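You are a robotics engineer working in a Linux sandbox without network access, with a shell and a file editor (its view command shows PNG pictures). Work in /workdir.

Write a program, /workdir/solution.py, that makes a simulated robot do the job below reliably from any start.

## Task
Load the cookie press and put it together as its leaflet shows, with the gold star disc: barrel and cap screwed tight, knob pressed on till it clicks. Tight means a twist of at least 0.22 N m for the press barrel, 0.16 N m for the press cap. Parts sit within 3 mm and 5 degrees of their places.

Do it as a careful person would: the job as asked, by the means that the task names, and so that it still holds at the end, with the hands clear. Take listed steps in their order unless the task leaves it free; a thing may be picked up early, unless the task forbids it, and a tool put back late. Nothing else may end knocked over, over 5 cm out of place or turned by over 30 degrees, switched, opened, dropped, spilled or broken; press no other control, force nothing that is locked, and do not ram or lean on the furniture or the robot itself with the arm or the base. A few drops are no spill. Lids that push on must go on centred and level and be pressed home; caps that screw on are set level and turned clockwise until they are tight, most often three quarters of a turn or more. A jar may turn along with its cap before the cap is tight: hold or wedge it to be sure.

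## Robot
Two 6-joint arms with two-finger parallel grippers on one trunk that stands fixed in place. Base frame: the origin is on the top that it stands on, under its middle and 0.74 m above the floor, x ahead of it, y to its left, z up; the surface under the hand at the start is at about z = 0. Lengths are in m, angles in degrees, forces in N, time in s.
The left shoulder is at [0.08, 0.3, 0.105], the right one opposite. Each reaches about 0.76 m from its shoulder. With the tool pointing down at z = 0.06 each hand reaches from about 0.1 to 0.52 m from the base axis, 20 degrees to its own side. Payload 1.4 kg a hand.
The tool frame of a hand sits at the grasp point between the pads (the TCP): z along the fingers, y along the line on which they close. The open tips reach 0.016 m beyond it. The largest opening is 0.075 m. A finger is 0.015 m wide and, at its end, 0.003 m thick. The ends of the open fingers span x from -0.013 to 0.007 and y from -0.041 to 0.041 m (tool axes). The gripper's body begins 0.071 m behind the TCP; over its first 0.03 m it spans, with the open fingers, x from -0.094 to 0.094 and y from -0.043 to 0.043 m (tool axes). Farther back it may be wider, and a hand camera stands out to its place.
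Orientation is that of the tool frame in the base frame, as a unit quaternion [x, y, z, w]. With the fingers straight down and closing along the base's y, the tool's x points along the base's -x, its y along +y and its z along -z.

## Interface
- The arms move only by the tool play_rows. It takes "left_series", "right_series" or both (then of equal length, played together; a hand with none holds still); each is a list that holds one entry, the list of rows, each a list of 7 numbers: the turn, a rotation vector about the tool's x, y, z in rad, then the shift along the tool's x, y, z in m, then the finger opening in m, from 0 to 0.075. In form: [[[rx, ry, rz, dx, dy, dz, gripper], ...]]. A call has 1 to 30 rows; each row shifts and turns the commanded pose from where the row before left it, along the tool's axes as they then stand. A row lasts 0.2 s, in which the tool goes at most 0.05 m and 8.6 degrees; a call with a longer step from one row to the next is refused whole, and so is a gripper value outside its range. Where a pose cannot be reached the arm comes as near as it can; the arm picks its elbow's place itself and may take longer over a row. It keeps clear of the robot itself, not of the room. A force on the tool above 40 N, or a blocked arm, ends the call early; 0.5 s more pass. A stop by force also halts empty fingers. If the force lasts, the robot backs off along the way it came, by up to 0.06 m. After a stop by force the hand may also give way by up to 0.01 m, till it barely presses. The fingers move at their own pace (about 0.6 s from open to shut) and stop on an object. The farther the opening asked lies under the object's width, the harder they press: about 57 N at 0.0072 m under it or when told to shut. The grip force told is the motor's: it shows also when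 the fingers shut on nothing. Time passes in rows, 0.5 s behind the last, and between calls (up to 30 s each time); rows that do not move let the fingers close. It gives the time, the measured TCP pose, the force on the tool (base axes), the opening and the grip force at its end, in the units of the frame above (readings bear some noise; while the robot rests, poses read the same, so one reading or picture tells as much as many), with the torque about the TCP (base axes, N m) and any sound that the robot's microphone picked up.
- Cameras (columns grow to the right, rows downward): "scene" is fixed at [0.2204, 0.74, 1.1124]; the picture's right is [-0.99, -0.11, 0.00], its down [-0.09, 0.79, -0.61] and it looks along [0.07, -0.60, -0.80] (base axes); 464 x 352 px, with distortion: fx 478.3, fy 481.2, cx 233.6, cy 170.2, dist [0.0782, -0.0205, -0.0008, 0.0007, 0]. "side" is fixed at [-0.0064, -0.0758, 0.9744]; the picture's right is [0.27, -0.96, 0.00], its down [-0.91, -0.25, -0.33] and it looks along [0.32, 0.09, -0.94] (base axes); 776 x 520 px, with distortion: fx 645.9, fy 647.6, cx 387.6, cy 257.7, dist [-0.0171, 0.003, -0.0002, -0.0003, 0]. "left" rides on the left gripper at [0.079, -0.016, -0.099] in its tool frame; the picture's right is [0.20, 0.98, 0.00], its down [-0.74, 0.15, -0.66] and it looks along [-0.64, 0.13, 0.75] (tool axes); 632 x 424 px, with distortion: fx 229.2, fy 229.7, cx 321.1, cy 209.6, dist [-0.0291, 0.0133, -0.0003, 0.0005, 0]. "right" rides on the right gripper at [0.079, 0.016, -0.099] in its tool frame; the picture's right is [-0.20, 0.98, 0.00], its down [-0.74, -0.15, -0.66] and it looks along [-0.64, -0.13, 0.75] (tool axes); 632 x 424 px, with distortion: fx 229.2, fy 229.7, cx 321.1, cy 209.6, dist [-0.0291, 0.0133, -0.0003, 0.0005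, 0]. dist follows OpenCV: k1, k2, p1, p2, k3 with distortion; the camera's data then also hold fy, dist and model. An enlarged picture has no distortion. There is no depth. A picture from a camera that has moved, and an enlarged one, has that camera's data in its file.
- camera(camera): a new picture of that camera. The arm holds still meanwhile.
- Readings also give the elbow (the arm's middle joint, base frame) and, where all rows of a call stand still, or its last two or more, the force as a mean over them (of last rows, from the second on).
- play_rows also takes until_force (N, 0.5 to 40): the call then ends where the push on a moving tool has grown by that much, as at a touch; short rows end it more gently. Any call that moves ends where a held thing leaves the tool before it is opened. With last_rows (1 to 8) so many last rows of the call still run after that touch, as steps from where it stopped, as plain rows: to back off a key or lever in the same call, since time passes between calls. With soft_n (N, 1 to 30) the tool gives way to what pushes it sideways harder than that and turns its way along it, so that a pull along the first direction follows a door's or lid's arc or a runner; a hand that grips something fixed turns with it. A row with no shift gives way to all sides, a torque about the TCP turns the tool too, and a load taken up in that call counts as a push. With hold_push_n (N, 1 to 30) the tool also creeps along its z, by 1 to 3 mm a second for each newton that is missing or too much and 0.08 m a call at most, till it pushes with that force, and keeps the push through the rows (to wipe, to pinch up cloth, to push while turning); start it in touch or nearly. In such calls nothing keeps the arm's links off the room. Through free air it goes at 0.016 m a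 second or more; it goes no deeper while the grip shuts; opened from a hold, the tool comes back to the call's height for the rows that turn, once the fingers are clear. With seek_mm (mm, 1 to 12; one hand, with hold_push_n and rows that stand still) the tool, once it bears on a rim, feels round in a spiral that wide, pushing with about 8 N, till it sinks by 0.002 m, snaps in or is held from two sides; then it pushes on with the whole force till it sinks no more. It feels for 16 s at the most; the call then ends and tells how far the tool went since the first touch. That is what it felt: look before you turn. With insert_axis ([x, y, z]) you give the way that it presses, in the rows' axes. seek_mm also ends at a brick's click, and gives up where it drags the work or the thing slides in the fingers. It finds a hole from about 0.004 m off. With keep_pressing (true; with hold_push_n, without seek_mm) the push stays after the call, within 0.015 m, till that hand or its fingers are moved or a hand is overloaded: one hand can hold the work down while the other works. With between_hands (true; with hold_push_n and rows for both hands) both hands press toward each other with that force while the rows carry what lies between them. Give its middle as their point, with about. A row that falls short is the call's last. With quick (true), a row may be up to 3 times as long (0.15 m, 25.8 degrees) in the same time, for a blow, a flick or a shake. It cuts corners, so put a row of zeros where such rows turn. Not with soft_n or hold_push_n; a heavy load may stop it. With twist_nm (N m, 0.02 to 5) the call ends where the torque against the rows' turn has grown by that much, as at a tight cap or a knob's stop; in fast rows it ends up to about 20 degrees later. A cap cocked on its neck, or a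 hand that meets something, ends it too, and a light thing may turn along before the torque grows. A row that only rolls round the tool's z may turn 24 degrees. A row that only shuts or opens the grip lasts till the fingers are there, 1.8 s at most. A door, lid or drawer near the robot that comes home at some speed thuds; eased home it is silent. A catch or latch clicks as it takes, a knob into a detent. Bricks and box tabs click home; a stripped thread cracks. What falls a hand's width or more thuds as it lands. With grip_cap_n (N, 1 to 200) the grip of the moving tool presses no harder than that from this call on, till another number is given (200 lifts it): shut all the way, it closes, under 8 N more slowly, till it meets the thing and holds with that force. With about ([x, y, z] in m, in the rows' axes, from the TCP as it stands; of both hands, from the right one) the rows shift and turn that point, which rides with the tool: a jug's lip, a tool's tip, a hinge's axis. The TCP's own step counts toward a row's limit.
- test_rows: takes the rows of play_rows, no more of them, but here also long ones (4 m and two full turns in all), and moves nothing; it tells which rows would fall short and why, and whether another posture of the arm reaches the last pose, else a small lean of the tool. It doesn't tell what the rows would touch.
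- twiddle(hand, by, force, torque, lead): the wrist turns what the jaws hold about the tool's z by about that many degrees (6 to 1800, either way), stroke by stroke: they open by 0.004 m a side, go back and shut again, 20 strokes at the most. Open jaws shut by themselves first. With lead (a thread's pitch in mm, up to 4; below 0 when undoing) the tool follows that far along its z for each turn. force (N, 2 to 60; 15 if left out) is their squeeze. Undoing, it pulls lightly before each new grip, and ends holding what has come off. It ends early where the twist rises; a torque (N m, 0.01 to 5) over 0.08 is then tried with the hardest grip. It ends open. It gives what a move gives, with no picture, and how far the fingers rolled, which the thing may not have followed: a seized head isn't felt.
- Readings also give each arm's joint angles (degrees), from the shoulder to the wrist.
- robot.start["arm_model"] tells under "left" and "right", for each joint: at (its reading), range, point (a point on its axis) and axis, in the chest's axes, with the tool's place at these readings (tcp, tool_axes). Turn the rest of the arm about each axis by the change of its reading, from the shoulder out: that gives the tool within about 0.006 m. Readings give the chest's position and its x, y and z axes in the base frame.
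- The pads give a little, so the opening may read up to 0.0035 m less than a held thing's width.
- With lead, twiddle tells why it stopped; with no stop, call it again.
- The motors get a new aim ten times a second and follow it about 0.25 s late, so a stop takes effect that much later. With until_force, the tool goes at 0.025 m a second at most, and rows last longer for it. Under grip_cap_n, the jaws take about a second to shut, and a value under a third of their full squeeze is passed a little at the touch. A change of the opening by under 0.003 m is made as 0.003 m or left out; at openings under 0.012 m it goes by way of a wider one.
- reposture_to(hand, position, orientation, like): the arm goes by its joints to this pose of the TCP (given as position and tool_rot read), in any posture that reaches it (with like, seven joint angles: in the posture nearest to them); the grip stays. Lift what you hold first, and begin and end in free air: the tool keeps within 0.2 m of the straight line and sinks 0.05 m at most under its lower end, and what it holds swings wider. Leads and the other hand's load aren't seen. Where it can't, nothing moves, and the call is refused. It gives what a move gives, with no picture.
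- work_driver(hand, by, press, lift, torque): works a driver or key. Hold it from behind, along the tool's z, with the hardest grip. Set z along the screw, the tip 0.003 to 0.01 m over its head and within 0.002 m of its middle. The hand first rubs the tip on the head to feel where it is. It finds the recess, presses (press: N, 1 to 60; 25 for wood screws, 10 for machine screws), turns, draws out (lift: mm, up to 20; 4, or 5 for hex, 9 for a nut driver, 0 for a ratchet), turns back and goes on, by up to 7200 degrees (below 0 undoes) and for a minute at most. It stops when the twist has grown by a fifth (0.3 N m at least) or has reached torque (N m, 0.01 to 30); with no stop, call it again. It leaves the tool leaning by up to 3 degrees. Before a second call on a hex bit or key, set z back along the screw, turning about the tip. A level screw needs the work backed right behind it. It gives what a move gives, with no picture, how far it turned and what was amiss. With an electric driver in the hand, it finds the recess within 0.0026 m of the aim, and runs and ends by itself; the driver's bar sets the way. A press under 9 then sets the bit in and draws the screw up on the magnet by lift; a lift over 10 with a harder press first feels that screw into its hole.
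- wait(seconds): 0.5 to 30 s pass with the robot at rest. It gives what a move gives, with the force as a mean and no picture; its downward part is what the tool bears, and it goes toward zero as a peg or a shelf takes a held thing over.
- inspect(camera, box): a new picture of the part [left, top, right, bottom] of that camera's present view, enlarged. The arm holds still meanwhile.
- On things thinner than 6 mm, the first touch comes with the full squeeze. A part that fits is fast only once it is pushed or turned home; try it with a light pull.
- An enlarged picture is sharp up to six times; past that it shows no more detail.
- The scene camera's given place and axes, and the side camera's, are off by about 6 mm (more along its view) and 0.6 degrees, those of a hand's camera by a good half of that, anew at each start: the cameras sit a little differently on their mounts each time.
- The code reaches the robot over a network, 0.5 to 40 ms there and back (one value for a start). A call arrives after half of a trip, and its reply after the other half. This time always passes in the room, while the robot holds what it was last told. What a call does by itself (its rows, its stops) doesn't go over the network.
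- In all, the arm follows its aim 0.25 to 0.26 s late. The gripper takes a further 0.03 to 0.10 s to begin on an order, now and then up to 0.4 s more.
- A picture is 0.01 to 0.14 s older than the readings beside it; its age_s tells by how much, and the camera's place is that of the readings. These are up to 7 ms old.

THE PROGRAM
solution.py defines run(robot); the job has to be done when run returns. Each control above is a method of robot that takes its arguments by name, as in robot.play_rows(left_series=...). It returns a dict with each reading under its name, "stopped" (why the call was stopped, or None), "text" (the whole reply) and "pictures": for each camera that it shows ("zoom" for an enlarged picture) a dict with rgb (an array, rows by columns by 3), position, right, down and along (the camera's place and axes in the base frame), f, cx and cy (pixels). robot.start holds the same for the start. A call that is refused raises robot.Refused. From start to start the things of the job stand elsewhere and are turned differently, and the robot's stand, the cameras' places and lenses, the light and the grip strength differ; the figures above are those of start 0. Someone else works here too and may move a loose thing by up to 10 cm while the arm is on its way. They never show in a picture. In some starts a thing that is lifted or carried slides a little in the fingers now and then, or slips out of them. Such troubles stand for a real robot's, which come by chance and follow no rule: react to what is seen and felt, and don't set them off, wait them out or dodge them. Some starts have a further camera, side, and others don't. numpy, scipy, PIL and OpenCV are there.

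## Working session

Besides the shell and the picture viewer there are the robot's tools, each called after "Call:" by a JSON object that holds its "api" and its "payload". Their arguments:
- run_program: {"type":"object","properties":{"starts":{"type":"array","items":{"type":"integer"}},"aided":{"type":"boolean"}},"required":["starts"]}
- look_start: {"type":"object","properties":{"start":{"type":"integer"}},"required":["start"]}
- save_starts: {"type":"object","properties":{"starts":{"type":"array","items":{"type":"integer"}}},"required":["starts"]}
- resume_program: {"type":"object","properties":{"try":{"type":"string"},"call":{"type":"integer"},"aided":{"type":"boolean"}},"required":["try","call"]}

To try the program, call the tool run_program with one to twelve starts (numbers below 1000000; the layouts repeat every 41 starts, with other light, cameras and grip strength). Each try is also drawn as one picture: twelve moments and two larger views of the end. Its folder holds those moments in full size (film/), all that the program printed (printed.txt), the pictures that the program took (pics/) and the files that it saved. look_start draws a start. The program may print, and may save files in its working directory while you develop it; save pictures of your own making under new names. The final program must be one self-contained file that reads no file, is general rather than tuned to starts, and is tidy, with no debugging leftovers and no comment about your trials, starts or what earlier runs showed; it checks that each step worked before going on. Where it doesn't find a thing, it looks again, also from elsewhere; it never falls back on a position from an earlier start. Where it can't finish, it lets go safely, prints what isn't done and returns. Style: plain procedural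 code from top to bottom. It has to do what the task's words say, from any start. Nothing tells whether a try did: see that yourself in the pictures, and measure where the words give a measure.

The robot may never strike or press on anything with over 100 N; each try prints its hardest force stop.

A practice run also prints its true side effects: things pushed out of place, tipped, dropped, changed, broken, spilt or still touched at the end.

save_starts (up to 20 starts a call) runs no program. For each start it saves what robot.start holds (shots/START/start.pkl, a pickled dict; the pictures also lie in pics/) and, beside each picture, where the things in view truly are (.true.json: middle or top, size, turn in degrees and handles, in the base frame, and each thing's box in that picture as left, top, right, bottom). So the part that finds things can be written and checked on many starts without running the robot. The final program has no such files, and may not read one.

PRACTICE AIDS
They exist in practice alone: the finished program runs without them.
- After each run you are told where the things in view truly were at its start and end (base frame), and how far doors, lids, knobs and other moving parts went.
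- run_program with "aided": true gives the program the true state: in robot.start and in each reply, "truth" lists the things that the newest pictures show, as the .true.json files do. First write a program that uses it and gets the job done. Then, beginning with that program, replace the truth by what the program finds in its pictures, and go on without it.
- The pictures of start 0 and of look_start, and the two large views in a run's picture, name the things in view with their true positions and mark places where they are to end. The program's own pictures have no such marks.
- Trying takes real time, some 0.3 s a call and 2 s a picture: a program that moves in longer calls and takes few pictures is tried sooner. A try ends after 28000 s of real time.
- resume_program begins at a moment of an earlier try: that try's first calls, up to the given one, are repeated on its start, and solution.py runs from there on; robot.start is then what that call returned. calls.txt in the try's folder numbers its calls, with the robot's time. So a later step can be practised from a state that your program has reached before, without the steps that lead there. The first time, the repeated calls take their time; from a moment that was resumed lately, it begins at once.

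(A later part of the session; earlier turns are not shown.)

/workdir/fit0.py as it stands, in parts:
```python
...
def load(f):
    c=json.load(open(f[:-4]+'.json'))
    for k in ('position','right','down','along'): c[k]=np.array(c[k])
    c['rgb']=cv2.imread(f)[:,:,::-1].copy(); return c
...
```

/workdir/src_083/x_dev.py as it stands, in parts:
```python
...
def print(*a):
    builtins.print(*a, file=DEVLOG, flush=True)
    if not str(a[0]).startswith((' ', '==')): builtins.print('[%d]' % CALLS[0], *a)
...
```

```bash
cd /workdir; cat src/a_arm.py src/e_act.py
```

```text
"""Load the cookie press and put it together.

Lengths are in mm and angles in degrees; a pose is a 4x4 matrix. A part's pose has its origin in
the middle of the face that ends up lowest, and its z along the part's axis.
"""
from functools import lru_cache
from itertools import product

import cv2
import numpy as np
from numpy.linalg import inv, norm
from scipy.optimize import least_squares
from scipy.sparse.csgraph import dijkstra
from scipy.spatial.distance import cdist
from scipy.spatial.transform import Rotation

X, Y, Z = np.eye(3)
HANDS = ("right", "left")
SIDE = {"right": -1, "left": 1}

job = {}      # the robot, its last reply, the leaflet, and what has been seen and fitted so far
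arms = {}     # for each hand: joints, finger gap, arm error, camera mount and what it holds
places = {}   # the last known pose of each loose part


class Trouble(Exception):
    """A step did not work out."""


def attempt(step, *arguments):
    """Run a step; whether it went without trouble."""
    try:
        step(*arguments)
    except (Trouble, ValueError, job["robot"].Refused) as trouble:
        print("trouble:", trouble)
        return False
    return True


# ---------------------------------------------------------------- geometry

def unit(v):
    return v / (norm(v, axis=-1, keepdims=True) + 1e-12)


def sin(degrees):
    return np.sin(np.radians(degrees))


def cos(degrees):
    return np.cos(np.radians(degrees))


def atan(y, x):
    return np.degrees(np.arctan2(y, x))


def angle_between(a, b):
    return atan(norm(np.cross(a, b), axis=-1), np.sum(a * b, axis=-1))


def shift(offset):
    offset = np.asarray(offset, float)
    pose = np.tile(np.eye(4), offset.shape[:-1] + (1, 1))
    pose[..., :3, 3] = offset
    return pose


def spin(axis, degrees=1.0):
    """The turn about an axis; without an angle, the axis is a rotation vector."""
    vector = np.asarray(axis, float) * np.radians(degrees)[..., None]
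    pose = shift(0 * vector)
    turns = Rotation.from_rotvec(vector.reshape(-1, 3)).as_matrix()
    pose[..., :3, :3] = turns.reshape(vector.shape + (3,))
    return pose


def turn_of(pose):
    return Rotation.from_matrix(pose[..., :3, :3]).as_rotvec(degrees=True)


def swing(a, b):
    """The shortest turn that takes direction a to direction b."""
    return spin(unit(np.cross(a, b) + 1e-9 * X), angle_between(a, b))


def apply(pose, points):
    return points @ np.swapaxes(pose[..., :3, :3], -1, -2) + pose[..., None, :3, 3]


def origin(pose, height=0.0):
    return pose[..., :3, 3] + height * pose[..., :3, 2]


def axis_of(pose):
    return pose[..., :3, 2]


# ---------------------------------------------------------------- the arms

UPPER_ARM, FOREARM, FOREARM_BEND, WRIST_LINK = 264.0, 252.3, 13.76, 74.0
TOOL = np.array([44.0, 0.0, 166.3])
LOWEST = np.array([-148.0, -88.0, 26.0, -88.0, -88.0, -118.0])  # the elbow is kept a little bent
HIGHEST = np.array([148.0, 118.0, 175.0, 88.0, 88.0, 118.0])
STIFFNESS = np.radians([80.0, 80.0, 80.0, 10.0, 10.0, 10.0])  # N m for each degree
# An arm's error: six joint offsets, the lean of its base about x and y, and a shift.
USUAL_ERROR = np.array([0.0, 0.45, 0.4, 0.0, 0.0, 0.0, 0.0, -1.0, 0.0, 0.0, 3.0])
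ERROR_SPREAD = np.array([0.5, 0.4, 0.5, 3.0, 1.5, 1.5, 0.2, 0.3, 3.0, 3.0, 3.0])
MOUNT = {"left": shift([79.0, -16.0, -99.0]) @ spin([-34.37, -27.95, 74.70]),
         "right": shift([79.0, 16.0, -99.0]) @ spin([-29.50, -36.26, 96.80])}


def base_of(hand):
    return np.array([60.0, 300.0 * SIDE[hand], 105.0])


def links(hand, joints):
    """The poses of upper arm, forearm, wrist link and tool, as the joints read."""
    q = np.moveaxis(np.asarray(joints, float), -1, 0)
    upper = shift(base_of(hand)) @ spin(Z, q[0]) @ shift(20 * X) @ spin(Y, q[1])
    fore = upper @ shift(UPPER_ARM * Z) @ spin(Y, q[2] - FOREARM_BEND)
    wrist = fore @ shift(FOREARM * Z) @ spin(Y, q[3] + FOREARM_BEND)
    tool = wrist @ shift(WRIST_LINK * Z) @ spin(X, q[4]) @ spin(Z, q[5]) @ shift(TOOL)
    return upper, fore, wrist, tool


def solve_joints(hand, tool):
    """The joints at which the tool reads this pose; NaN out of reach."""
    centre = origin(tool @ shift(-TOOL)) - base_of(hand)
    yaw = atan(centre[..., 1], centre[..., 0])
    along = axis_of(spin(Z, -yaw) @ tool)
    pitch = atan(along[..., 0], along[..., 2]) % 360
    side = -atan(along[..., 1], np.hypot(along[..., 0], along[..., 2]))
    rest = spin(X, -side) @ spin(Y, -pitch) @ spin(Z, -yaw) @ tool
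    out = norm(centre[..., :2], axis=-1) - 20 - WRIST_LINK * sin(pitch)
    up = centre[..., 2] - WRIST_LINK * cos(pitch)
    fold = (out ** 2 + up ** 2 - UPPER_ARM ** 2 - FOREARM ** 2) / (2 * UPPER_ARM * FOREARM)
    bend = np.degrees(np.arccos(np.where(abs(fold) < 1, fold, np.nan)))
    shoulder = atan(out, up) - atan(FOREARM * sin(bend), UPPER_ARM + FOREARM * fold)
    elbow = bend + FOREARM_BEND
    roll = atan(rest[..., 1, 0], rest[..., 0, 0])
    return np.stack([yaw, shoulder, elbow, pitch - shoulder - elbow, side, roll], axis=-1)


def joint_room(joints):
    """How far the nearest joint is from its limit."""
    return np.nan_to_num(np.minimum(joints - LOWEST, HIGHEST - joints), nan=-99).min(axis=-1)


def joint_error(joints, error):
    """The joints' offsets, and the sag of the wrist under the gripper's weight."""
    sag = np.zeros(np.shape(joints))
    sag[..., 3] = 0.95 * sin(joints[..., 1:4].sum(axis=-1))
    sag[..., 4] = -0.84 * sin(joints[..., 4])
    return error[:6] + sag


def base_error(hand, error):
    """The arm is zeroed in its rest pose, so there only the error's shift remains."""
    rest = shift([400.0, 300.0 * SIDE[hand], 120.0]) @ spin(Y, 180)
    joints = solve_joints(hand, rest)
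    lean = spin([error[6], error[7], 0.0])
    reached = lean @ links(hand, joints + joint_error(joints, error))[3]
    return shift(origin(rest) - origin(reached) + error[8:]) @ lean


def true_links(hand, joints, error=None):
    error = arms[hand]["error"] if error is None else error
    base = base_error(hand, error)
    return [base @ link for link in links(hand, joints + joint_error(joints, error))]


def tool_pose(hand):
    """Where the tool truly is."""
    return true_links(hand, arms[hand]["joints"])[3]


def joints_for(hand, tool):
    """The joint readings at which the tool truly has this pose."""
    error = arms[hand]["error"]
    joints = solve_joints(hand, inv(base_error(hand, error)) @ tool)
    return joints - joint_error(joints - error[:6], error)


def listen(reply):
    job["clicked"] |= any(sound in str(reply.get("heard")) for sound in ("snap", "click"))
    return reply


def take_readings(reply):
    job["reply"] = listen(reply)
    for hand in HANDS:
        tool = shift(1000 * np.array(reply[hand + "_position"]))
        tool[:3, :3] = Rotation.from_quat(reply[hand + "_tool_rot"]).as_matrix()
        angles = posture(hand, np.delete(reply[hand + "_joint angles"], 2) - np.array([0, 0, 0, 0, 90, 0]))
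        arms[hand]["joints"] = np.nanmean([angles, solve_joints(hand, tool)], axis=0)
        arms[hand]["gap"] = 1000 * reply[hand + "_finger_gap"]
    return reply


def play(hand, postures, **options):
    """One row to each posture. After a stop the robot goes on from where it is; short of a row it
    does so too, but keeps its push."""
    poses = links(hand, [arms[hand]["command"], *postures])[3]
    moves = inv(poses[:-1]) @ poses[1:]
    rows = np.c_[np.radians(turn_of(moves)), origin(moves) / 1000,
                 [arms[hand]["opening"] / 1000] * len(moves)]
    trail = arms[hand]["command"] - arms[hand]["joints"]
    reply = take_readings(job["robot"].play_rows(**{hand + "_series": [rows.round(9).tolist()]}, **options))
    stopped = reply["stopped"] or "out of reach" in reply["text"] and "out of reach"
    arms[hand]["command"] = postures[-1]
    for side in HANDS:
        if stopped and (side == hand or side + " hand" in stopped):
            arms[side]["command"] = arms[side]["joints"] + trail * (stopped == "out of reach")
    return stopped


def drive(hand, path, step):
    """Lead the command through these postures, evenly in joint space; what stopped it, if anything."""
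    postures = []
    for start, end in zip([arms[hand]["command"], *path], path):
        count = 1
        while True:
            line = np.linspace(start, end, count + 1)
            poses = links(hand, line)[3]
            moves = inv(poses[:-1]) @ poses[1:]
            excess = max(norm(origin(moves), axis=1).max() / step, norm(turn_of(moves), axis=1).max() / 8)
            if excess <= 1:
                break
            count = max(count + 1, int(count * excess))
        postures += list(line[1:])
    for first in range(0, len(postures), 30):
        some = postures[first:first + 30]
        stopped = play(hand, some)
        if stopped and "left the tool" in stopped:  # squashed dough sets this off too; a look will tell
            return drive(hand, postures[first + norm(some - arms[hand]["joints"], axis=1).argmin():], step)
        if stopped:
            return stopped
    return None


def set_fingers(hand, opening, force=200):
    arms[hand]["opening"] = float(np.clip(opening, 0, 75))
    play(hand, [arms[hand]["command"]], grip_cap_n=force)
    play(hand, [arms[hand]["command"]] * 2)


def levers(hand, joints, point):
    """Each joint's torque for a unit force (N) and a unit torque (N m) at a point of the tool."""
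    tool = true_links(hand, joints)[3]
    nudges = true_links(hand, joints + 0.01 * np.eye(6))[3] @ inv(tool)
    return np.c_[(apply(nudges, point[None])[:, 0] - point) / 1000,
                 np.radians(turn_of(nudges))] / np.radians(0.01)


def pushing(hand, joints, point, force):
    """The command that makes the soft joints push with this force while they stand at these angles."""
    return joints + levers(hand, joints, point)[:, :3] @ force / STIFFNESS


def load_at(hand, point):
    """The force and torque that the tool exerts, from how far the joints trail their command."""
    joints = arms[hand]["joints"]
    likely = np.array([4.0, 4.0, 20.0, 0.15, 0.15, 1.0])
    slopes = levers(hand, joints, point) * likely / STIFFNESS[:, None]
    trail = arms[hand]["command"] - joints
    return likely * np.linalg.solve(slopes.T @ slopes + 0.1 * np.eye(6), slopes.T @ trail)


def strain(hand):
    """By how many degrees the joints trail their command; friction alone makes up to one."""
    return abs(arms[hand]["command"] - arms[hand]["joints"]).max()


def zero_strain(hand):
    """In free air, what the joints trail by beyond friction is load or drift of the command."""
    trail = arms[hand]["command"] - arms[hand]["joints"]
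    arms[hand]["command"] = arms[hand]["joints"] + np.clip(trail, -0.4, 0.4)


def relax(hand):
    """Take any push off the joints, so that the hand doesn't spring on when it lets go.
    If the arm just comes along, there was no push: the command has drifted."""
    for limit in (0.7, 0.9, 1.3, 1.8):
        command, before = arms[hand]["command"], strain(hand)
        if before < limit:
            break
        drive(hand, [arms[hand]["joints"]], 8)
        if strain(hand) > max(0.7 * before, 1.2):
            print("  drift %.1f %.1f" % (before, strain(hand)), CALLS[0])  # DEV
            drive(hand, [command], 8)
            zero_strain(hand)


# ---------------------------------------------------------------- picking up and putting down

# For each part: the heights at which it may be gripped, its width there, and the squeeze in N.
GRIPS = {
    "gold disc": ((8.5, 10), 45.6, 20),
    "barrel": ((92, 80, 68), 47.3, 60),
    "brown dough": ((22, 20, 15), 39, 20),
    "cream dough": ((22, 20, 15), 39, 20),
    "pink dough": ((22, 20, 15), 39, 20),
    "plunger": ((58, 48, 32), 11, 30),
    "cap": ((12, 14, 4), 56.9, 60),
    "collar": ((12, 14), 26, 20),
    "knob": ((20, 22, 24, 17), 38, 50),
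}
SOFT = ("brown dough", "cream dough", "pink dough")
EITHER_WAY_UP = (*SOFT, "gold disc", "collar")
PAD = 8.0          # from the tool's origin to the middle of the pads
NARROWER = 8.0     # in a tight place the fingers open this much less
STAND_OFF = 45.0   # how far back the hand stands to look before and after it grips
HALF_WAY = 24.0    # where it stops for a last look
ROLLS = np.arange(0.0, 360.0, 10.0)
# With a positive lean the camera sees past the held part's side, down to where it is to go.
FITTING_LEANS = np.array([10, 17, 24, 31, 38, 45])
ALL_LEANS = np.r_[-66, -59, -52, -45, -38, -30, -20, -10, 0, FITTING_LEANS, 52, 60, 68]
SIDEWAYS_LEANS = np.outer([-1, 1], [75, 90, 105, 120, 128, 134, 139, 144, 150]).ravel()
# The tilts from which a part rights itself when it is let go, and those at which it stays lying.
SLANTS = {**dict.fromkeys(("cap", "collar", *SOFT), (30,)), "knob": (18,), "plunger": (20, 28)}
LYING_TILTS = {"knob": (64, 101), "plunger": (103,)}


def opening_for(name):
    return min(75.0, GRIPS[name][1] + 18)


def grip_heights(name, is_lying):
    """The rod of a lying plunger leaves room for the fingertips only near the piston."""
    return (28, 38, 48) if name == "plunger" and is_lying else GRIPS[name][0]


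def fitting_leans(name):
    """The camera would lose sight of the foot if the tall barrel were held at a strong lean."""
    return FITTING_LEANS[FITTING_LEANS < 35] if name == "barrel" else FITTING_LEANS


def grasp_poses(height, leans, cant=0):
    """The tool in a part's frame, with the pads at this height and leaning about their line."""
    return shift(height * Z) @ spin(X, cant) @ spin(Y, 180.0 - leans) @ shift(-PAD * Z)


def posture_costs(hand, stages, gap, overlap=0):
    """What it costs to pass through these tool poses, listed stage by stage; infinite if it can't."""
    joints = joints_for(hand, np.array(stages))
    slack = np.minimum(joint_room(joints), np.nan_to_num(joints[..., 2]) - 30).min(axis=0)
    costs = np.full(slack.shape, np.inf)
    usable = slack > 4
    if usable.any():
        joints = joints[:, usable]
        room = room_around(hand, joints, gap).min(axis=0)
        awkward = ((joints[0] - [0, 20, 90, 55, 0, 0]) / [120, 70, 90, 110, 70, 130]) ** 2
        costs[usable] = np.where(room.min(axis=-1) > -overlap, np.exp(-room / 6).sum(axis=-1) / 2
                                 + 8 / slack[usable] + awkward.sum(axis=-1), np.inf)
    return costs


def plan_grasp(name, goal_stages, goal_costs, leans, overlap=0):
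    """The best hand, pose and grasp for taking a part to one of these goals, or None.
    In a tight place the hand may use up some of its spare room, and take the knob at a slant."""
    poses = [above_table(name, places[name])]
    if name in EITHER_WAY_UP:
        poses.append(poses[0] @ shift(LENGTH[name] * Z) @ spin(X, 180))
        poses = [pose for pose in poses if axis_of(pose)[2] > -0.5]
    poses = np.concatenate([pose @ spin(Z, ROLLS) for pose in poses])
    cants = (0, -14, 14) if overlap and name == "knob" else (0,)
    heights = grip_heights(name, axis_of(places[name])[2] < 0.5)
    best, plan = np.inf, None
    for hand, (rank, height), cant in product(job["free"], enumerate(heights), cants):
        grasps = grasp_poses(height, leans, cant)
        tools = poses @ grasps[:, None]
        stages = [tools, tools @ shift(-HALF_WAY * Z), tools @ shift(-STAND_OFF * Z),
                  shift(STAND_OFF * Z) @ tools]
        picks = posture_costs(hand, stages, opening_for(name) - NARROWER * (overlap > 0), overlap)
        picks += 6 * tools[..., 2, 1] ** 2 + job["failures"] * job["random"].uniform(0, 1.5, picks.shape)
        possible = np.isfinite(picks).any(axis=1)
        if possible.any():
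            grasps, picks = grasps[possible], picks[possible]
            stages = [goals @ grasps[:, None] for goals in goal_stages]
            puts = posture_costs(hand, [*stages, stages[0] @ shift(-STAND_OFF * Z)], opening_for(name))
            puts += goal_costs + 6 * stages[0][..., 2, 1] ** 2
            costs = picks.min(axis=1) + puts.min(axis=1) + rank
            costs += ((leans[possible].clip(-70, 70) - 22) / 40) ** 2
            k = costs.argmin()
            if costs[k] < best:
                best, plan = costs[k], (hand, poses[picks[k].argmin()], grasps[k])
    print("  plan", name, plan and (plan[0], joints_for(plan[0], plan[1] @ plan[2]).round().tolist(), round(atan(plan[2][0, 2], -plan[2][2, 2])), round(origin(plan[2], PAD)[2])), round(best, 1), overlap)  # DEV
    return plan


def nearest_like(pose, reference):
    """The same pose of a round part, rolled about its axis to be as near the reference as can be."""
    return (shift(origin(pose)) @ swing(axis_of(reference), axis_of(pose))
            @ shift(-origin(reference)) @ reference)


def search(name):
    """Find a part again: from where the busy hand is, then from the views over the table."""
    last = origin(places.get(name, tool_pose(job["busy"]))) * [1, 1, 0]
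    views = [(hand, posture(hand, view)) for hand in job["free"] for view in VIEWS]
    eyes = [true_links(hand, joints)[3] @ MOUNT[hand] @ spin(X, 20) for hand, joints in views]
    order = np.argsort([angle_between(axis_of(eye), last - origin(eye)) + norm(last - origin(eye)) / 8
                        for eye in eyes])
    best, best_rating = None, 0.0
    for hand, joints in [(job["busy"], None)] + [views[k] for k in order]:
        if joints is not None:
            if clearance(hand, joints, arms[hand]["gap"]) < 15:
                continue
            travel(hand, joints)
        for pose, rating in detect(without_leaflet(overview(hand)), name):
            if rating > best_rating and is_resting(name, pose) and not is_taken(name, pose):
                best, best_rating = pose, rating
        if best_rating > 0.62:
            break
    if best is None:
        job["misses"] += 1  # the next search is less particular
        raise Trouble(f"the {name} is nowhere to be seen")
    job["misses"] = 0
    places[name] = above_table(name, best)
    print("  found", name, origin(best), axis_of(best), round(best_rating, 2))  # DEV


def fits_gap(hand, name):
    return abs(arms[hand]["gap"] + 1.5 - GRIPS[name][1]) < 4.5


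def least_rating(name):
    """What a close look at a part must rate at: less for the clear barrel, and less after doubts."""
    return (0.44 if name == "barrel" else 0.48) - 0.03 * min(job["doubts"], 3)


def look_at_held(hand, spread):
    """Measure how the part sits in the fingers; it is trouble if it no longer does.
    The fingers shut all the way when a hard part is lost, but not when dough is."""
    name, grasp = arms[hand]["held"]
    tool, fits = tool_pose(hand), []
    if not fits_gap(hand, name):
        raise Trouble(f"the {name} is not in the fingers")
    picture = close_up(hand, origin(tool @ grasp, LENGTH[name] / 2),
                       np.hypot(RADIUS[name], LENGTH[name] / 2) + 10)
    if name in SOFT:
        squashed = np.diag([1, GRIPS[name][1] / (arms[hand]["gap"] + 0.7), 1, 1])
        picture["eye"] = tool @ squashed @ inv(tool) @ picture["eye"]
    for distance, angle in (spread, (5, 12), (8, 25)):
        fits.append(fit_shape(picture, alone(name), tool @ grasp, (distance, angle)))
        pose, rating = max(fits, key=lambda fit: fit[1])
        if rating < 0.55 or norm(origin(inv(tool) @ pose) - origin(grasp)) > 1: print("  held", name, round(rating, 2), origin(inv(tool) @ pose), axis_of(inv(tool) @ pose), "was", origin(grasp), "gap %.1f" % arms[hand]["gap"])  # DEV
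        if rating > least_rating(name) + 0.03:
            break
    if name in SOFT and rating < 0.5:
        raise Trouble(f"the {name} is not in the fingers")
    if rating > 0.36:
        arms[hand]["held"] = name, nearest_like(inv(tool) @ pose, grasp)
    return held_pose(hand)


def held_pose(hand):
    return tool_pose(hand) @ arms[hand]["held"][1]


def squeeze(hand, name):
    """Shut the fingers on a part. They can overshoot far enough to dent dough, so on that they close
    by a short last step, and only till it just bears on them."""
    width, force = GRIPS[name][1:]
    if name not in SOFT:
        set_fingers(hand, 0, force)
        return
    for squash in (2.3, 2.4, 3.1):
        set_fingers(hand, width - squash + 3.6)
        set_fingers(hand, width - squash, force)
        if job["reply"][hand + "_grasp_force"] > 0.4:
            break


def grip(hand, name):
    squeeze(hand, name)
    if not fits_gap(hand, name):
        raise Trouble(f"the fingers have not closed on the {name}")
    arms[hand]["held"] = name, inv(tool_pose(hand)) @ places.pop(name)


def approach(hand, tool, opening):
    """Stand off from a tool pose with this opening, which is set before or after as room allows."""
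    goal = joints_for(hand, tool @ shift(-STAND_OFF * Z))
    is_roomier_here = (clearance(hand, arms[hand]["joints"], opening)
                       > clearance(hand, goal, arms[hand]["gap"]))
    if is_roomier_here:
        set_fingers(hand, opening)
    travel(hand, goal)
    if not is_roomier_here:
        set_fingers(hand, opening)


def take(name, hand, pose, grasp):
    """Grip a part as planned; False if it is no longer where the plan had it."""
    is_cramped = clearance(hand, joints_for(hand, pose @ grasp), opening_for(name)) < -0.2
    approach(hand, pose @ grasp, opening_for(name) - NARROWER * is_cramped)
    for spread, distance in (((4, 6), HALF_WAY), ((2, 3), 0)):
        seen, rating = look_closely(hand, alone(name), pose, spread)
        print("  see", name, round(rating, 2), origin(seen) - origin(pose), round(angle_between(axis_of(seen), axis_of(pose)), 1))  # DEV
        if rating < least_rating(name):
            job["doubts"] += 1
            draw_back(hand, 25)
            search(name)
            return False
        places[name] = seen = nearest_like(seen, pose)
        if norm(origin(seen) - origin(pose)) > 12 or angle_between(axis_of(seen), axis_of(pose)) > 12:
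            return False
        pose = seen
        slide(hand, pose @ grasp @ shift(-distance * Z), 1.0 + distance / HALF_WAY, 6)
    grip(hand, name)
    return True


def lift(hand):
    slide(hand, shift(STAND_OFF * Z) @ tool_pose(hand), 5)
    look_at_held(hand, (2, 5))


def draw_back(hand, distance=STAND_OFF):
    """Move the hand back along its fingers, by this much or as far as the joints truly go."""
    goals = tool_pose(hand) @ shift(-np.linspace(distance, 0, 10)[:, None] * Z)
    joints = joints_for(hand, goals)
    room = joint_room(np.array([joints, joints + arms[hand]["error"][:6]])).min(axis=0)
    slide(hand, goals[np.argmax(room >= min(room[-1], 0.5))], 5)
    zero_strain(hand)


def release(hand):
    name = arms[hand]["held"][0]
    width, force = GRIPS[name][1:]
    relax(hand)
    places[name], arms[hand]["held"] = held_pose(hand), None
    set_fingers(hand, width + 3, force)
    set_fingers(hand, opening_for(name))
    if name in SOFT and arms[hand]["gap"] < width + 4:  # the tips have caught inside the barrel
        squeeze(hand, name)
        slide(hand, shift(6 * Z) @ tool_pose(hand), 2)
        set_fingers(hand, opening_for(name))


def lower(hand, start, depth, make_up=0):
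    """Go gently straight down from a pose, by this much or till it bears; how far it got.
    Friction holds the hand back a little, which so many further steps of 1 mm may make up for."""
    depths = np.linspace(0, depth, int(depth / 2) + 2)[1:]
    legs = np.split(depths, range(3, len(depths), 3)) + [np.array([depth + 1 + k]) for k in range(make_up)]
    lead = 0.6 * (arms[hand]["command"] - arms[hand]["joints"])  # the share that isn't friction
    for leg in legs:
        stopped = drive(hand, joints_for(hand, shift(-leg[:, None] * Z) @ start) + lead, 3)
        if stopped:
            raise Trouble(f"the {hand} hand was stopped on its way down: {stopped}")
        reached = origin(start)[2] - origin(tool_pose(hand))[2]
        if leg[-1] - reached > 6 or reached > depth - 0.7:
            break
    print("  lower %.1f" % depth, origin(tool_pose(hand)) - origin(start), load_at(hand, origin(start)), "%.1f" % (leg[-1] - depth))  # DEV
    return reached


def free_spots(name, near):
    """For each hand, a few places on the bare table with room about them; what it costs to use them."""
    spots = np.array([(x, y, 5.0) for x in range(160, 480, 20) for y in range(-420, 440, 20)])
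    room = room_at(spots) - RADIUS[name]
    way = norm((spots - near)[:, :2], axis=1)
    costs = 6 * np.exp(-room / 25) + way / 300 + 3 * (way < 60) + job["random"].uniform(0, 0.3, len(spots))
    costs += 6 * np.exp(-(norm(spots - origin(places["foot"]), axis=1) / 110) ** 2)
    costs[(room < 12) | (spots[:, 0] < 260) & (abs(abs(spots[:, 1]) - 300) < 120)] = np.inf
    reach = {hand: ((norm(spots - base_of(hand), axis=1) - 320) / 120) ** 2 for hand in HANDS}
    if name == "knob":  # the right hand fits it, while the left arm is at the press
        costs += np.maximum(spots[:, 1] - origin(places["foot"])[1], 0) / 50
        reach["left"] = np.maximum(reach["left"], reach["right"])
    chosen = {}
    for count, hand in enumerate(job["free"], 1):
        own = costs + reach[hand]
        for k in np.argsort(own):
            if len(chosen) < 5 * count and all(norm(spots[k] - spots[other]) > 60 for other in chosen):
                chosen[k] = own[k]
    return spots[list(chosen)] * [1, 1, 0], np.array(list(chosen.values()))


def fitting_costs(name, spots):
    """What it would cost to take a part that stands on each of these spots to the press."""
    grasps = grasp_poses(GRIPS[name][0][0], fitting_leans(name))[:, None]
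    tools = shift(spots)[:, None, None] @ spin(Z, ROLLS) @ grasps
    picks, puts = [tools, tools @ shift(-STAND_OFF * Z)], [poses @ grasps for poses in stages_for(name)]
    return np.min([posture_costs(hand, picks, opening_for(name)).min(axis=-1)
                   + posture_costs(hand, puts, opening_for(name)).min(axis=-1)
                   for hand in job["free"]], axis=(0, 2))


def table_goals(name, pose, upright):
    """Poses for a part on free spots, upright or lying so that it can be stood up next; their costs."""
    spots, costs = free_spots(name, origin(pose))
    tilts = SLANTS.get(name, ()) if upright else LYING_TILTS.get(name, (92,))
    tilts = [0] * upright + [way * tilt for tilt in tilts for way in (-1, 1)]
    turns = np.concatenate([spin(Z, ROLLS[::2 if tilt else 1]) @ spin(Y, tilt) for tilt in tilts])
    turns = turns @ shift(-LENGTH[name] / 2 * Z)
    goals = shift(spots)[:, None] @ shift(-lowest_point(name, turns)[:, None] * Z) @ turns
    costs = costs[:, None] - 10 * axis_of(turns)[:, 2]
    if upright:
        costs = costs + (fitting_costs(name, spots)[:, None] - 4).clip(0, 5)
    else:
        leans = np.array([-1, 1]) * (68 if name == "plunger" else 59)
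        grasps = spin(Z, [0, 180]) @ grasp_poses(grip_heights(name, True)[0], leans)[:, None]
        tools = goals @ grasps.reshape(-1, 1, 1, 4, 4)
        costs = costs + np.min([posture_costs(hand, [tools, tools @ shift(-STAND_OFF * Z)], opening_for(name))
                                for hand in job["free"]], axis=(0, 1)).clip(0, 20)
    return goals.reshape(-1, 4, 4), costs.ravel()


def carry(hand, stages, costs):
    """Bring the held part to the first stage of the best of these goals; the index of that goal."""
    name, grasp = arms[hand]["held"]
    tools = [poses @ inv(grasp) for poses in stages]
    arms[hand]["held"] = None
    costs = costs + posture_costs(hand, [*tools, tools[1] @ shift(-STAND_OFF * Z)], opening_for(name), 4)
    arms[hand]["held"] = name, grasp
    best = np.argmin(costs + 6 * tools[1][:, 2, 1] ** 2)
    if np.isinf(costs[best]):
        raise Trouble(f"the {hand} hand has no way to set the {name} down")
    travel(hand, joints_for(hand, tools[0][best]))
    return best


def put_down(hand):
    """Set the held part down on a free spot of the table, and see where it has come to rest."""
    name = arms[hand]["held"][0]
    choices = [table_goals(name, held_pose(hand), upright) for upright in (True, False)]
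    goals, costs = map(np.concatenate, zip(*choices))
    goal = goals[carry(hand, [shift(STAND_OFF * Z) @ goals, shift(2 * Z) @ goals], costs)]
    look_at_held(hand, (2, 4))
    start = shift(6 * Z) @ goal @ inv(arms[hand]["held"][1])
    slide(hand, start, 2, 8)
    lower(hand, start, 12)
    release(hand)
    draw_back(hand)
    if 0.8 < axis_of(goal)[2] < 0.99:
        places[name] = nearest_like(shift(origin(places[name]) * [1, 1, 0]), places[name])
    places[name], rating = look_closely(hand, alone(name), places[name], (4, 10))
    print("  stood", name, round(rating, 2), origin(places[name]), axis_of(places[name]))  # DEV
    if rating < least_rating(name) + 0.05:
        search(name)


def plan_move(name):
    """A grasp that takes a part to a free spot: upright or, where none can do that, on its side."""
    for overlap in (0, 1, 4, 8, 12):
        for upright, leans in ((True, ALL_LEANS), (False, SIDEWAYS_LEANS)):
            goals, costs = table_goals(name, places[name], upright)
            stages = [shift(2 * Z) @ goals, shift(STAND_OFF * Z) @ goals]
            plan = plan_grasp(name, stages, costs, leans, overlap)
            if plan:
                return plan
    search(name)  # something else may have been mistaken for it
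    raise Trouble(f"no hand could take the {name} from where it was seen")


def stand_up(name):
    hand, pose, grasp = plan_move(name)
    if take(name, hand, pose, grasp):
        lift(hand)
        put_down(hand)
```

```bash
cd /workdir; cat t101.py; cat off.py; cat src/x_dev.py
```

```text
from off import *
d,a,b=sys.argv[1],int(sys.argv[2]),int(sys.argv[3])
L=pickle.load(open('runs/%s/log.pkl'%d,'rb')); C={}
for c,k,kw,r in L['plays']:
    if k!='play_rows': continue
    h=[x[:-7] for x in kw if x.endswith('_series')][0]
    q=solve_joints(h,pose_of(r,h))
    if h not in C or r['stopped']: C[h]=pose_of(r,h)
    else:
        for row in kw[h+'_series'][0]:
            M=spin(np.degrees(row[:3])); M[:3,3]=1000*np.array(row[3:6]); C[h]=C[h]@M
    if a<=c<=b or r['stopped'] and c<b: print(c,h[0],len(kw[h+'_series'][0]),'q',q.round(1),'trail',(solve_joints(h,C[h])-q).round(1),r[h+'_ft_force'],r[h+'_wrist_torque'],r[h+'_finger_gap'],(r['stopped'] or '')[25:60])
# offline harness: fake robot that serves pictures from a collected survey
import os; os.environ['OMP_NUM_THREADS']='1'; os.environ['OPENBLAS_NUM_THREADS']='1'
import pickle,glob,sys,time,re
for f in sorted(glob.glob('/workdir/%s/[a-w]_*.py'%os.environ.get('SRC','src'))): exec(compile(open(f).read(),f,'exec'))
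from mont import mont
cv2.setNumThreads(1)
np.set_printoptions(precision=2,suppress=True,linewidth=200)
TRUTH=pickle.load(open('/workdir/truth.pkl','rb'))
TRUTH[7]['plunger knob']=TRUTH[7].get('plunger knob')
TRUTH[23]['cookie press leaflet']=dict(centre=[.502,-.195,.133],yaw=-91,tilt=0)
TN={'foot':'cookie press foot','gold disc':'gold star disc','silver disc':'silver sun disc','black disc':'black cross disc','barrel':'press barrel','brown dough':'brown dough round','cream dough':'cream dough round','pink dough':'pink dough round','plunger':'press plunger','cap':'press cap','collar':'orange stop collar','knob':'plunger knob'}
DATA={int(re.findall(r'start(\d+)',d)[0]):d for d in glob.glob('/workdir/runs/01[01]_start*/')}
class Fake:
    def __init__(s,n):
        s.L=pickle.load(open(DATA[n]+'log.pkl','rb')); s.F=sorted(glob.glob(DATA[n]+'pics/*zoom.png')); s.n=0
    def at(s,h,tag):
        s.i=[i for i,l in enumerate(s.L) if l['hand']==h and l['tag']==tag][0]; l=s.L[s.i]; arms[h].update(joints=l['q'],gap=l['gap']); s.mos=None
    def fing(s,h,g):
        s.i=[i for i,l in enumerate(s.L) if l['hand']==h and l['tag']=='fing'][(75,30,0).index(g)]; l=s.L[s.i]; arms[h].update(joints=l['q'],gap=l['gap'])
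    def im(s,i): return cv2.imread(s.F[i])[:,:,::-1]
    def warp(s,i,f,cx,cy,size):
        l=s.L[i]; k=f/l['f']; M=np.array([[k,0,cx-k*l['cx']],[0,k,cy-k*l['cy']]])
        im=np.float32(s.im(i)); return cv2.warpAffine(im,M,size,flags=cv2.INTER_CUBIC,borderMode=cv2.BORDER_REPLICATE),cv2.warpAffine(np.ones(im.shape[:2],np.float32),M,size,borderValue=0)
    def inspect(s,camera,box):
        l=s.L[s.i]; s.n+=1
        if list(box)==l['box']: return {'pictures':{'zoom':dict(rgb=s.im(s.i),f=l['f'],cx=l['cx'],cy=l['cy'])}}
        if s.mos is None:
            g=(450,642,416,(1264,842)); w,_=s.warp(s.i,*g); acc=w*1e-3; ws=1e-3
            for k in range(1,5):
                t,m=s.warp(s.i+k,*g); m=m[...,None]; t=t*((w*m).sum((0,1))/(t*m).sum((0,1))); acc=acc+t*m; ws=ws+m
            s.mos=acc/ws
        w,h=box[2]-box[0],box[3]-box[1]; k=min(632/w,424/h,3.5); f=229*k; cx=(321-box[0])*k; cy=(210-box[1])*k; z=f/450
        im=cv2.warpAffine(s.mos,np.array([[z,0,cx-z*642],[0,z,cy-z*416]]),(int(w*k),int(h*k)),flags=cv2.INTER_CUBIC,borderMode=cv2.BORDER_REPLICATE)
        return {'pictures':{'zoom':dict(rgb=np.uint8(np.clip(im,0,255)),f=f,cx=cx,cy=cy)}}
def set_fingers(h,g,force=0): job['robot'].fing(h,g)
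def begin(n):
    pass
    job.clear(); places.clear(); job.update(robot=Fake(n),random=np.random.default_rng(0),sightings=[],leaflet=None,boards=[],stack={'foot':0})
    for h in HANDS: arms[h]=dict(opening=75,error=USUAL_ERROR.copy(),mount=MOUNT[h],held=None,wood=[])
    for h in HANDS: calibrate_mount(h)
def draw(pic,shape,pose,im=None,col=(0,255,0)):
    im=np.uint8(pic['rgb'][:,:,::-1]).copy() if im is None else im
    pose,out,up=facing(pose,pic['eye']); P,T,v=contour(shape,float(out),float(up),2.0)
    for p in project(pic,apply(pose,P[v])):
        if abs(p).max()<5000: cv2.circle(im,(int(p[0]*16),int(p[1]*16)),12,col,-1,cv2.LINE_AA,4)
    return im
def tmid(n,name):
    t=TRUTH[n].get(TN[name]); return None if t is None else np.array(t['centre'])*1000
class Run:
    """the log of a real run"""
    def __init__(s,d):
        s.d=glob.glob(f'/workdir/runs/{d}/')[0]; L=pickle.load(open(s.d+'log.pkl','rb')); s.pics,s.plays,s.marks=L['pics'],L['plays'],L['marks']; s.F=sorted(glob.glob(s.d+'pics/*zoom.png'),key=lambda f:int(os.path.basename(f).split('_')[0])); s.F=s.F[len(s.F)-len(s.pics):]; s.n=int(re.findall(r'start(\d+)',s.d)[0])%41
    def state(s,k):
        j,a,p=pickle.loads(s.marks[k][2]); job.clear(); job.update(clicked=False,doubts=0,misses=0); job.update(j,robot=s); arms.update(a); places.clear(); places.update(p)
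    def inspect(s,camera,box):
        l=s.pics[s.i]; return {'pictures':{'zoom':dict(rgb=cv2.imread(s.F[s.i])[:,:,::-1],f=l['f'],cx=l['cx'],cy=l['cy'])}}
    def pic(s,i):
        s.i=i; l=s.pics[i]; arms[l['hand']].update(joints=l['q'],gap=l['gap'])
        return overview(l['hand']) if l['box']==list(WHOLE_VIEW) else take_picture(l['hand'])
    def wides(s): return [i for i,l in enumerate(s.pics) if l['box']==list(WHOLE_VIEW)]
def pose_of(r,h):
    T=shift(1000*np.array(r[h+'_position'])); T[:3,:3]=Rotation.from_quat(r[h+'_tool_rot']).as_matrix(); return T
def jac(h,q):
    T=links(h,q)[3]; Ts=links(h,q+1e-3*np.eye(6))[3]
    return np.c_[(origin(Ts)-origin(T))/1000,np.radians(turn_of(Ts@inv(T)))].T/np.radians(1e-3)
def scat(x,y,label='',w=220,h=180):
    im=np.full((h,w,3),255,np.uint8); ok=np.isfinite(x)&np.isfinite(y); x,y=x[ok],y[ok]; a,b=abs(x).max()*1.1+1e-9,abs(y).max()*1.1+1e-9
    cv2.line(im,(0,h//2),(w,h//2),(200,)*3); cv2.line(im,(w//2,0),(w//2,h),(200,)*3); cv2.rectangle(im,(0,0),(w,h),(0,0,0))
    for k,(u,v) in enumerate(zip(x,y)): cv2.circle(im,(int(w/2*(1+u/a)),int(h/2*(1-v/b))),2,(int(255*(1-k/len(x))),0,int(255*k/len(x))),-1)
    cv2.putText(im,'%s x%.2f y%.2f'%(label,a,b),(3,12),0,0.4,(0,0,0)); return im
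def scene(n):
    """places from the truth, with the press built up to the collar"""
    job.clear(); places.clear(); T=TRUTH[n]; job.update(free=HANDS,random=np.random.default_rng(0),boards=[],failures=0,busy=None,stack={'foot':0,'barrel':24,'plunger':96,'cap':119,'collar':135})
    for h in HANDS: arms[h]=dict(opening=75,gap=75,error=USUAL_ERROR.copy(),mount=MOUNT[h],held=None,post=posture(h,PARKED),joints=posture(h,PARKED))
    t=T['cookie press leaflet']; job['leaflet']=shift(np.array(t['centre'])*[1000,1000,0])@spin(Z,t['yaw']+90)@shift(-96.5*X)@spin(Y,28)
    for b in ('dough board','press parts board'):
        if T.get(b): job['boards'].append(shift(np.array(T[b]['centre'])*[1000,1000,0])@spin(Z,T[b]['yaw']+90))
    for k in ('silver disc','black disc','knob','foot'):
        if tmid(n,k) is not None: places[k]=shift(tmid(n,k)-LENGTH[k]/2*Z)
    set_press(places['foot'])


# ---- development only
import pickle, time, traceback
np.set_printoptions(precision=2, suppress=True, linewidth=200)
LOG = {"pics": [], "plays": [], "marks": []}
CALLS = [0]
import builtins
DEVLOG = open('dev.txt', 'w')
def print(*a):
    builtins.print(*a, file=DEVLOG, flush=True)
    if not str(a[0]).startswith((' ', '==')): builtins.print('[%d]' % CALLS[0], *a)
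class Spy:
    def __init__(s, r): s.r = r; s.start = r.start; s.Refused = r.Refused
    def __getattr__(s, k):
        f = getattr(s.r, k)
        def g(**kw):
            CALLS[0] += 1; r = f(**kw)
            if k == 'inspect':
                z = r['pictures']['zoom']; h = kw['camera']
                LOG['pics'].append(dict(call=CALLS[0], hand=h, box=kw['box'], q=arms[h]['joints'], gap=arms[h]['gap'], f=z['f'], cx=z['cx'], cy=z['cy'], tag=job.get('tag'), foot=places.get('foot'), held=arms[h]['held'], truth=r.get('truth'), by=[f.name for f in traceback.extract_stack()[-7:-1]]))
            else:
                LOG['plays'].append((CALLS[0], k, kw, {a: b for a, b in r.items() if a != 'pictures'}))
                if r.get('stopped') or r.get('heard') or 'short' in r.get('text', '') and k != 'test_rows': print('  [%d] %s | %s' % (CALLS[0], r.get('stopped'), notes(r)))
            return r
        return g
def mark(tag):
    job['tag'] = tag
    st = pickle.dumps(({k: v for k, v in job.items() if k not in ('robot', 'reply')}, arms, places))
    LOG['marks'].append((CALLS[0], tag, st)); print('== call', CALLS[0], tag, 'cpu %.0f' % time.process_time())
def dump(): pickle.dump(LOG, open('log.pkl', 'wb'))
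def restore(robot, run, tag):
    L = pickle.load(open('/workdir/runs/%s/log.pkl' % run, 'rb')); c, _, st = [m for m in L['marks'] if m[1] == tag][-1]
    j, a, p = pickle.loads(st); begin(Spy(robot)); job.update(j); [arms[h].update(a[h]) for h in HANDS]; places.update(p); job['stack'] = dict(job['stack']); CALLS[0] = c; take_readings(robot.start)
def show(hand, tag=''):
    r = job['reply']; T = tool_pose(hand)
    print('   ', tag, 'tcp', origin(T).round(1), 'Fz', r[hand + '_ft_force'][2], 'Mz', r[hand + '_wrist_torque'][2], 'load', load_at(hand, origin(T, PAD)), notes(r))
def peek(point, half=22, cam='scene'):
    p = job['robot'].r.start['pictures'].get(cam) if 'pictures' in job['robot'].r.start else None
    c = dict(scene=([220.4, 740, 1112.4], [-0.99, -0.11, 0], [-0.09, 0.79, -0.61], [0.07, -0.6, -0.8], 479, 233.6, 170.2), side=([-6.4, -75.8, 974.4], [.27, -.96, 0], [-.91, -.25, -.33], [.32, .09, -.94], 646, 387.6, 257.7))[cam]
    d = np.array(point) - c[0]; z = d @ c[3]; u, v = c[5] + c[4] * (d @ c[1]) / z, c[6] + c[4] * (d @ c[2]) / z
    CALLS[0] += 1; z = job['robot'].r.inspect(camera=cam, box=[int(u - 1.4 * half), int(v - half), int(u + 1.4 * half), int(v + half)])['pictures']['zoom']
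    cv2.imwrite('peek%04d.png' % CALLS[0], z['rgb'][:, :, ::-1])
def notes(r): return ' / '.join(l for l in r['text'].split('\n') if not l.startswith(('time:', 'left_', 'right_', 'chest')) and 'joints allow' not in l)[:260]
```

```bash
cd /workdir; cat > t106.py <<'E'
import pickle,glob,re,collections
C=collections.Counter()
for d in sorted(glob.glob('runs/*/log.pkl')):
    n=int(d.split('/')[1][:3])
    if n<64: continue
    try: L=pickle.load(open(d,'rb'))
    except Exception as e: continue
    if not isinstance(L,dict) or 'plays' not in L: continue
    seq=[]
    for c,k,kw,r in L['plays']:
        if k!='play_rows': continue
        h=[x[:-7] for x in kw if x.endswith('_series')][0]
        o=round(kw[h+'_series'][0][0][6]*1000,1)
        seq.append((c,h,o,kw.get('grip_cap_n'),r[h+'_finger_gap'],r[h+'_grasp_force'],bool(r['stopped'])))
    for i,s in enumerate(seq):
        if s[3]==20 and s[2] in (36.7,36.6,35.9):
            C[s[2]]+=1
            if s[2]!=36.7 or seq[i+1][5]<=0.4: print(d[5:-8],[(x[0],x[2],x[4],x[5],'S'*x[6]) for x in seq[i-1:i+2]])
print(C)
E
python3 t106.py
```

```text
064_start52 [(466, 40.3, 0.0398, 0.0, ''), (467, 36.7, 0.0372, 0.7, 'S'), (468, 36.7, 0.0372, 0.1, '')]
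064_start52 [(470, 40.2, 0.0401, 0.1, ''), (471, 36.6, 0.0362, 0.7, ''), (472, 36.6, 0.0362, 0.5, '')]
072_start100 [(394, 40.3, 0.0407, 0.2, ''), (395, 36.7, 0.0372, 0.0, 'S'), (396, 36.7, 0.0388, 0.0, '')]
072_start100 [(398, 40.2, 0.0388, 0.0, ''), (399, 36.6, 0.0361, 0.8, ''), (400, 36.6, 0.0361, 0.5, '')]
072_start95 [(407, 40.3, 0.04, 0.1, ''), (408, 36.7, 0.034, 3.7, 'S'), (409, 36.7, 0.0365, 0.0, '')]
072_start95 [(411, 40.2, 0.0405, 0.1, ''), (412, 36.6, 0.0365, 0.5, 'S'), (413, 36.6, 0.0365, 1.1, '')]
072_start95 [(497, 40.3, 0.0398, 0.1, ''), (498, 36.7, 0.0372, 0.1, 'S'), (499, 36.7, 0.037, 0.0, '')]
072_start95 [(501, 40.2, 0.04, 0.0, ''), (502, 36.6, 0.0375, 0.0, ''), (503, 36.6, 0.0375, 0.1, '')]
072_start95 [(505, 39.5, 0.0405, 0.1, ''), (506, 35.9, 0.0345, 2.1, ''), (507, 35.9, 0.0345, 2.2, '')]
072_start99 [(361, 40.3, 0.0399, 0.0, ''), (362, 36.7, 0.0341, 3.8, 'S'), (363, 36.7, 0.0363, 0.0, '')]
072_start99 [(365, 40.2, 0.0403, 0.1, ''), (366, 36.6, 0.0364, 0.8, 'S'), (367, 36.6, 0.0364, 0.6, '')]
075_start38 [(466, 40.3, 0.0406, 0.1, ''), (467, 36.7, 0.0302, 9.5, 'S'), (468, 36.7, 0.0365, 0.3, '')]
075_start38 [(470, 40.2, 0.0406, 0.0, ''), (471, 36.6, 0.0365, 0.8, ''), (472, 36.6, 0.0367, 0.9, '')]
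075_start38 [(515, 40.3, 0.0406, 0.0, ''), (516, 36.7, 0.0364, 0.0, 'S'), (517, 36.7, 0.0365, 0.4, '')]
075_start38 [(519, 40.2, 0.0406, 0.0, ''), (520, 36.6, 0.0367, 0.1, ''), (521, 36.6, 0.0367, 0.6, '')]
075_start74 [(366, 40.3, 0.04, 0.2, ''), (367, 36.7, 0.0378, 0.1, ''), (368, 36.7, 0.037, 0.1, '')]
075_start74 [(370, 40.2, 0.04, 0.0, ''), (371, 36.6, 0.0364, 2.3, ''), (372, 36.6, 0.0364, 2.1, '')]
081_start116 [(364, 40.3, 0.04, 0.0, ''), (365, 36.7, 0.0371, 0.3, 'S'), (366, 36.7, 0.0371, 0.4, '')]
081_start116 [(368, 40.2, 0.04, 0.1, ''), (369, 36.6, 0.0362, 1.2, 'S'), (370, 36.6, 0.0362, 0.3, '')]
081_start116 [(372, 39.5, 0.0394, 0.0, ''), (373, 35.9, 0.0346, 1.8, 'S'), (374, 35.9, 0.0346, 1.9, '')]
081_start117 [(427, 40.3, 0.0406, 0.1, ''), (428, 36.7, 0.0366, 0.0, ''), (429, 36.7, 0.0366, 0.4, '')]
081_start117 [(431, 40.2, 0.0406, 0.1, ''), (432, 36.6, 0.0366, 0.2, ''), (433, 36.6, 0.0366, 1.0, '')]
082_start123 [(440, 40.3, 0.0407, 0.1, ''), (441, 36.7, 0.0365, 0.0, 'S'), (442, 36.7, 0.0367, 0.3, '')]
082_start123 [(444, 40.2, 0.0407, 0.1, ''), (445, 36.6, 0.0376, 0.1, ''), (446, 36.6, 0.0376, 0.1, '')]
082_start123 [(448, 39.5, 0.0407, 0.2, ''), (449, 35.9, 0.0376, 0.3, ''), (450, 35.9, 0.0376, 0.1, '')]
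082_start123 [(482, 40.3, 0.0407, 0.0, ''), (483, 36.7, 0.0365, 0.6, ''), (484, 36.7, 0.0364, 0.4, '')]
082_start123 [(486, 40.2, 0.0403, 0.0, ''), (487, 36.6, 0.0365, 0.8, ''), (488, 36.6, 0.0365, 1.1, '')]
082_start126 [(481, 40.3, 0.0399, 0.1, ''), (482, 36.7, 0.0368, 0.1, 'S'), (483, 36.7, 0.0369, 0.3, '')]
082_start126 [(485, 40.2, 0.0399, 0.0, ''), (486, 36.6, 0.037, 0.3, ''), (487, 36.6, 0.037, 0.3, '')]
082_start126 [(489, 39.5, 0.04, 0.0, ''), (490, 35.9, 0.0342, 1.6, ''), (491, 35.9, 0.0343, 1.6, '')]
096_start209 [(448, 40.3, 0.0406, 0.1, ''), (449, 36.7, 0.0367, 0.7, 'S'), (450, 36.7, 0.0367, 0.0, '')]
096_start209 [(452, 40.2, 0.0398, 0.1, ''), (453, 36.6, 0.0367, 0.1, ''), (454, 36.6, 0.0367, 0.4, '')]
096_start209 [(456, 39.5, 0.0398, 0.2, ''), (457, 35.9, 0.0359, 1.3, ''), (458, 35.9, 0.0359, 0.9, '')]
096_start209 [(501, 40.3, 0.0406, 0.1, ''), (502, 36.7, 0.0367, 0.1, 'S'), (503, 36.7, 0.0367, 0.0, '')]
096_start209 [(505, 40.2, 0.0398, 0.0, ''), (506, 36.6, 0.0367, 0.1, ''), (507, 36.6, 0.0367, 0.1, '')]
096_start209 [(509, 39.5, 0.0398, 0.1, ''), (510, 35.9, 0.0359, 0.2, ''), (511, 35.9, 0.0359, 0.1, '')]
Counter({36.7: 251, 36.6: 15, 35.9: 6})
```

```bash
cd /workdir; cat pics.py; python3 pics.py 096_start209 490 548
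```

```text
# usage: pics.py RUN firstcall lastcall -> my/m.png
import sys
from off import *
r=Run(sys.argv[1]); a,b=int(sys.argv[2]),int(sys.argv[3])
ims=[]
for i,l in enumerate(r.pics):
    if a<=l['call']<=b:
        im=cv2.imread(r.F[i]); im=cv2.resize(im,None,fx=380/max(im.shape[:2]),fy=380/max(im.shape[:2]),interpolation=cv2.INTER_AREA)
        cv2.putText(im,'%d %s'%(l['call'],l['hand']),(4,16),0,0.55,(0,0,255),2); ims.append(im)
n=len(ims); c=min(n,4); W=380
out=np.zeros((((n+c-1)//c)*W,c*W,3),np.uint8)
for k,im in enumerate(ims): out[k//c*W:k//c*W+im.shape[0],k%c*W:k%c*W+im.shape[1]]=im
cv2.imwrite('my/'+(sys.argv[4] if len(sys.argv)>4 else 'm')+'.png',out); print(n)
16
```

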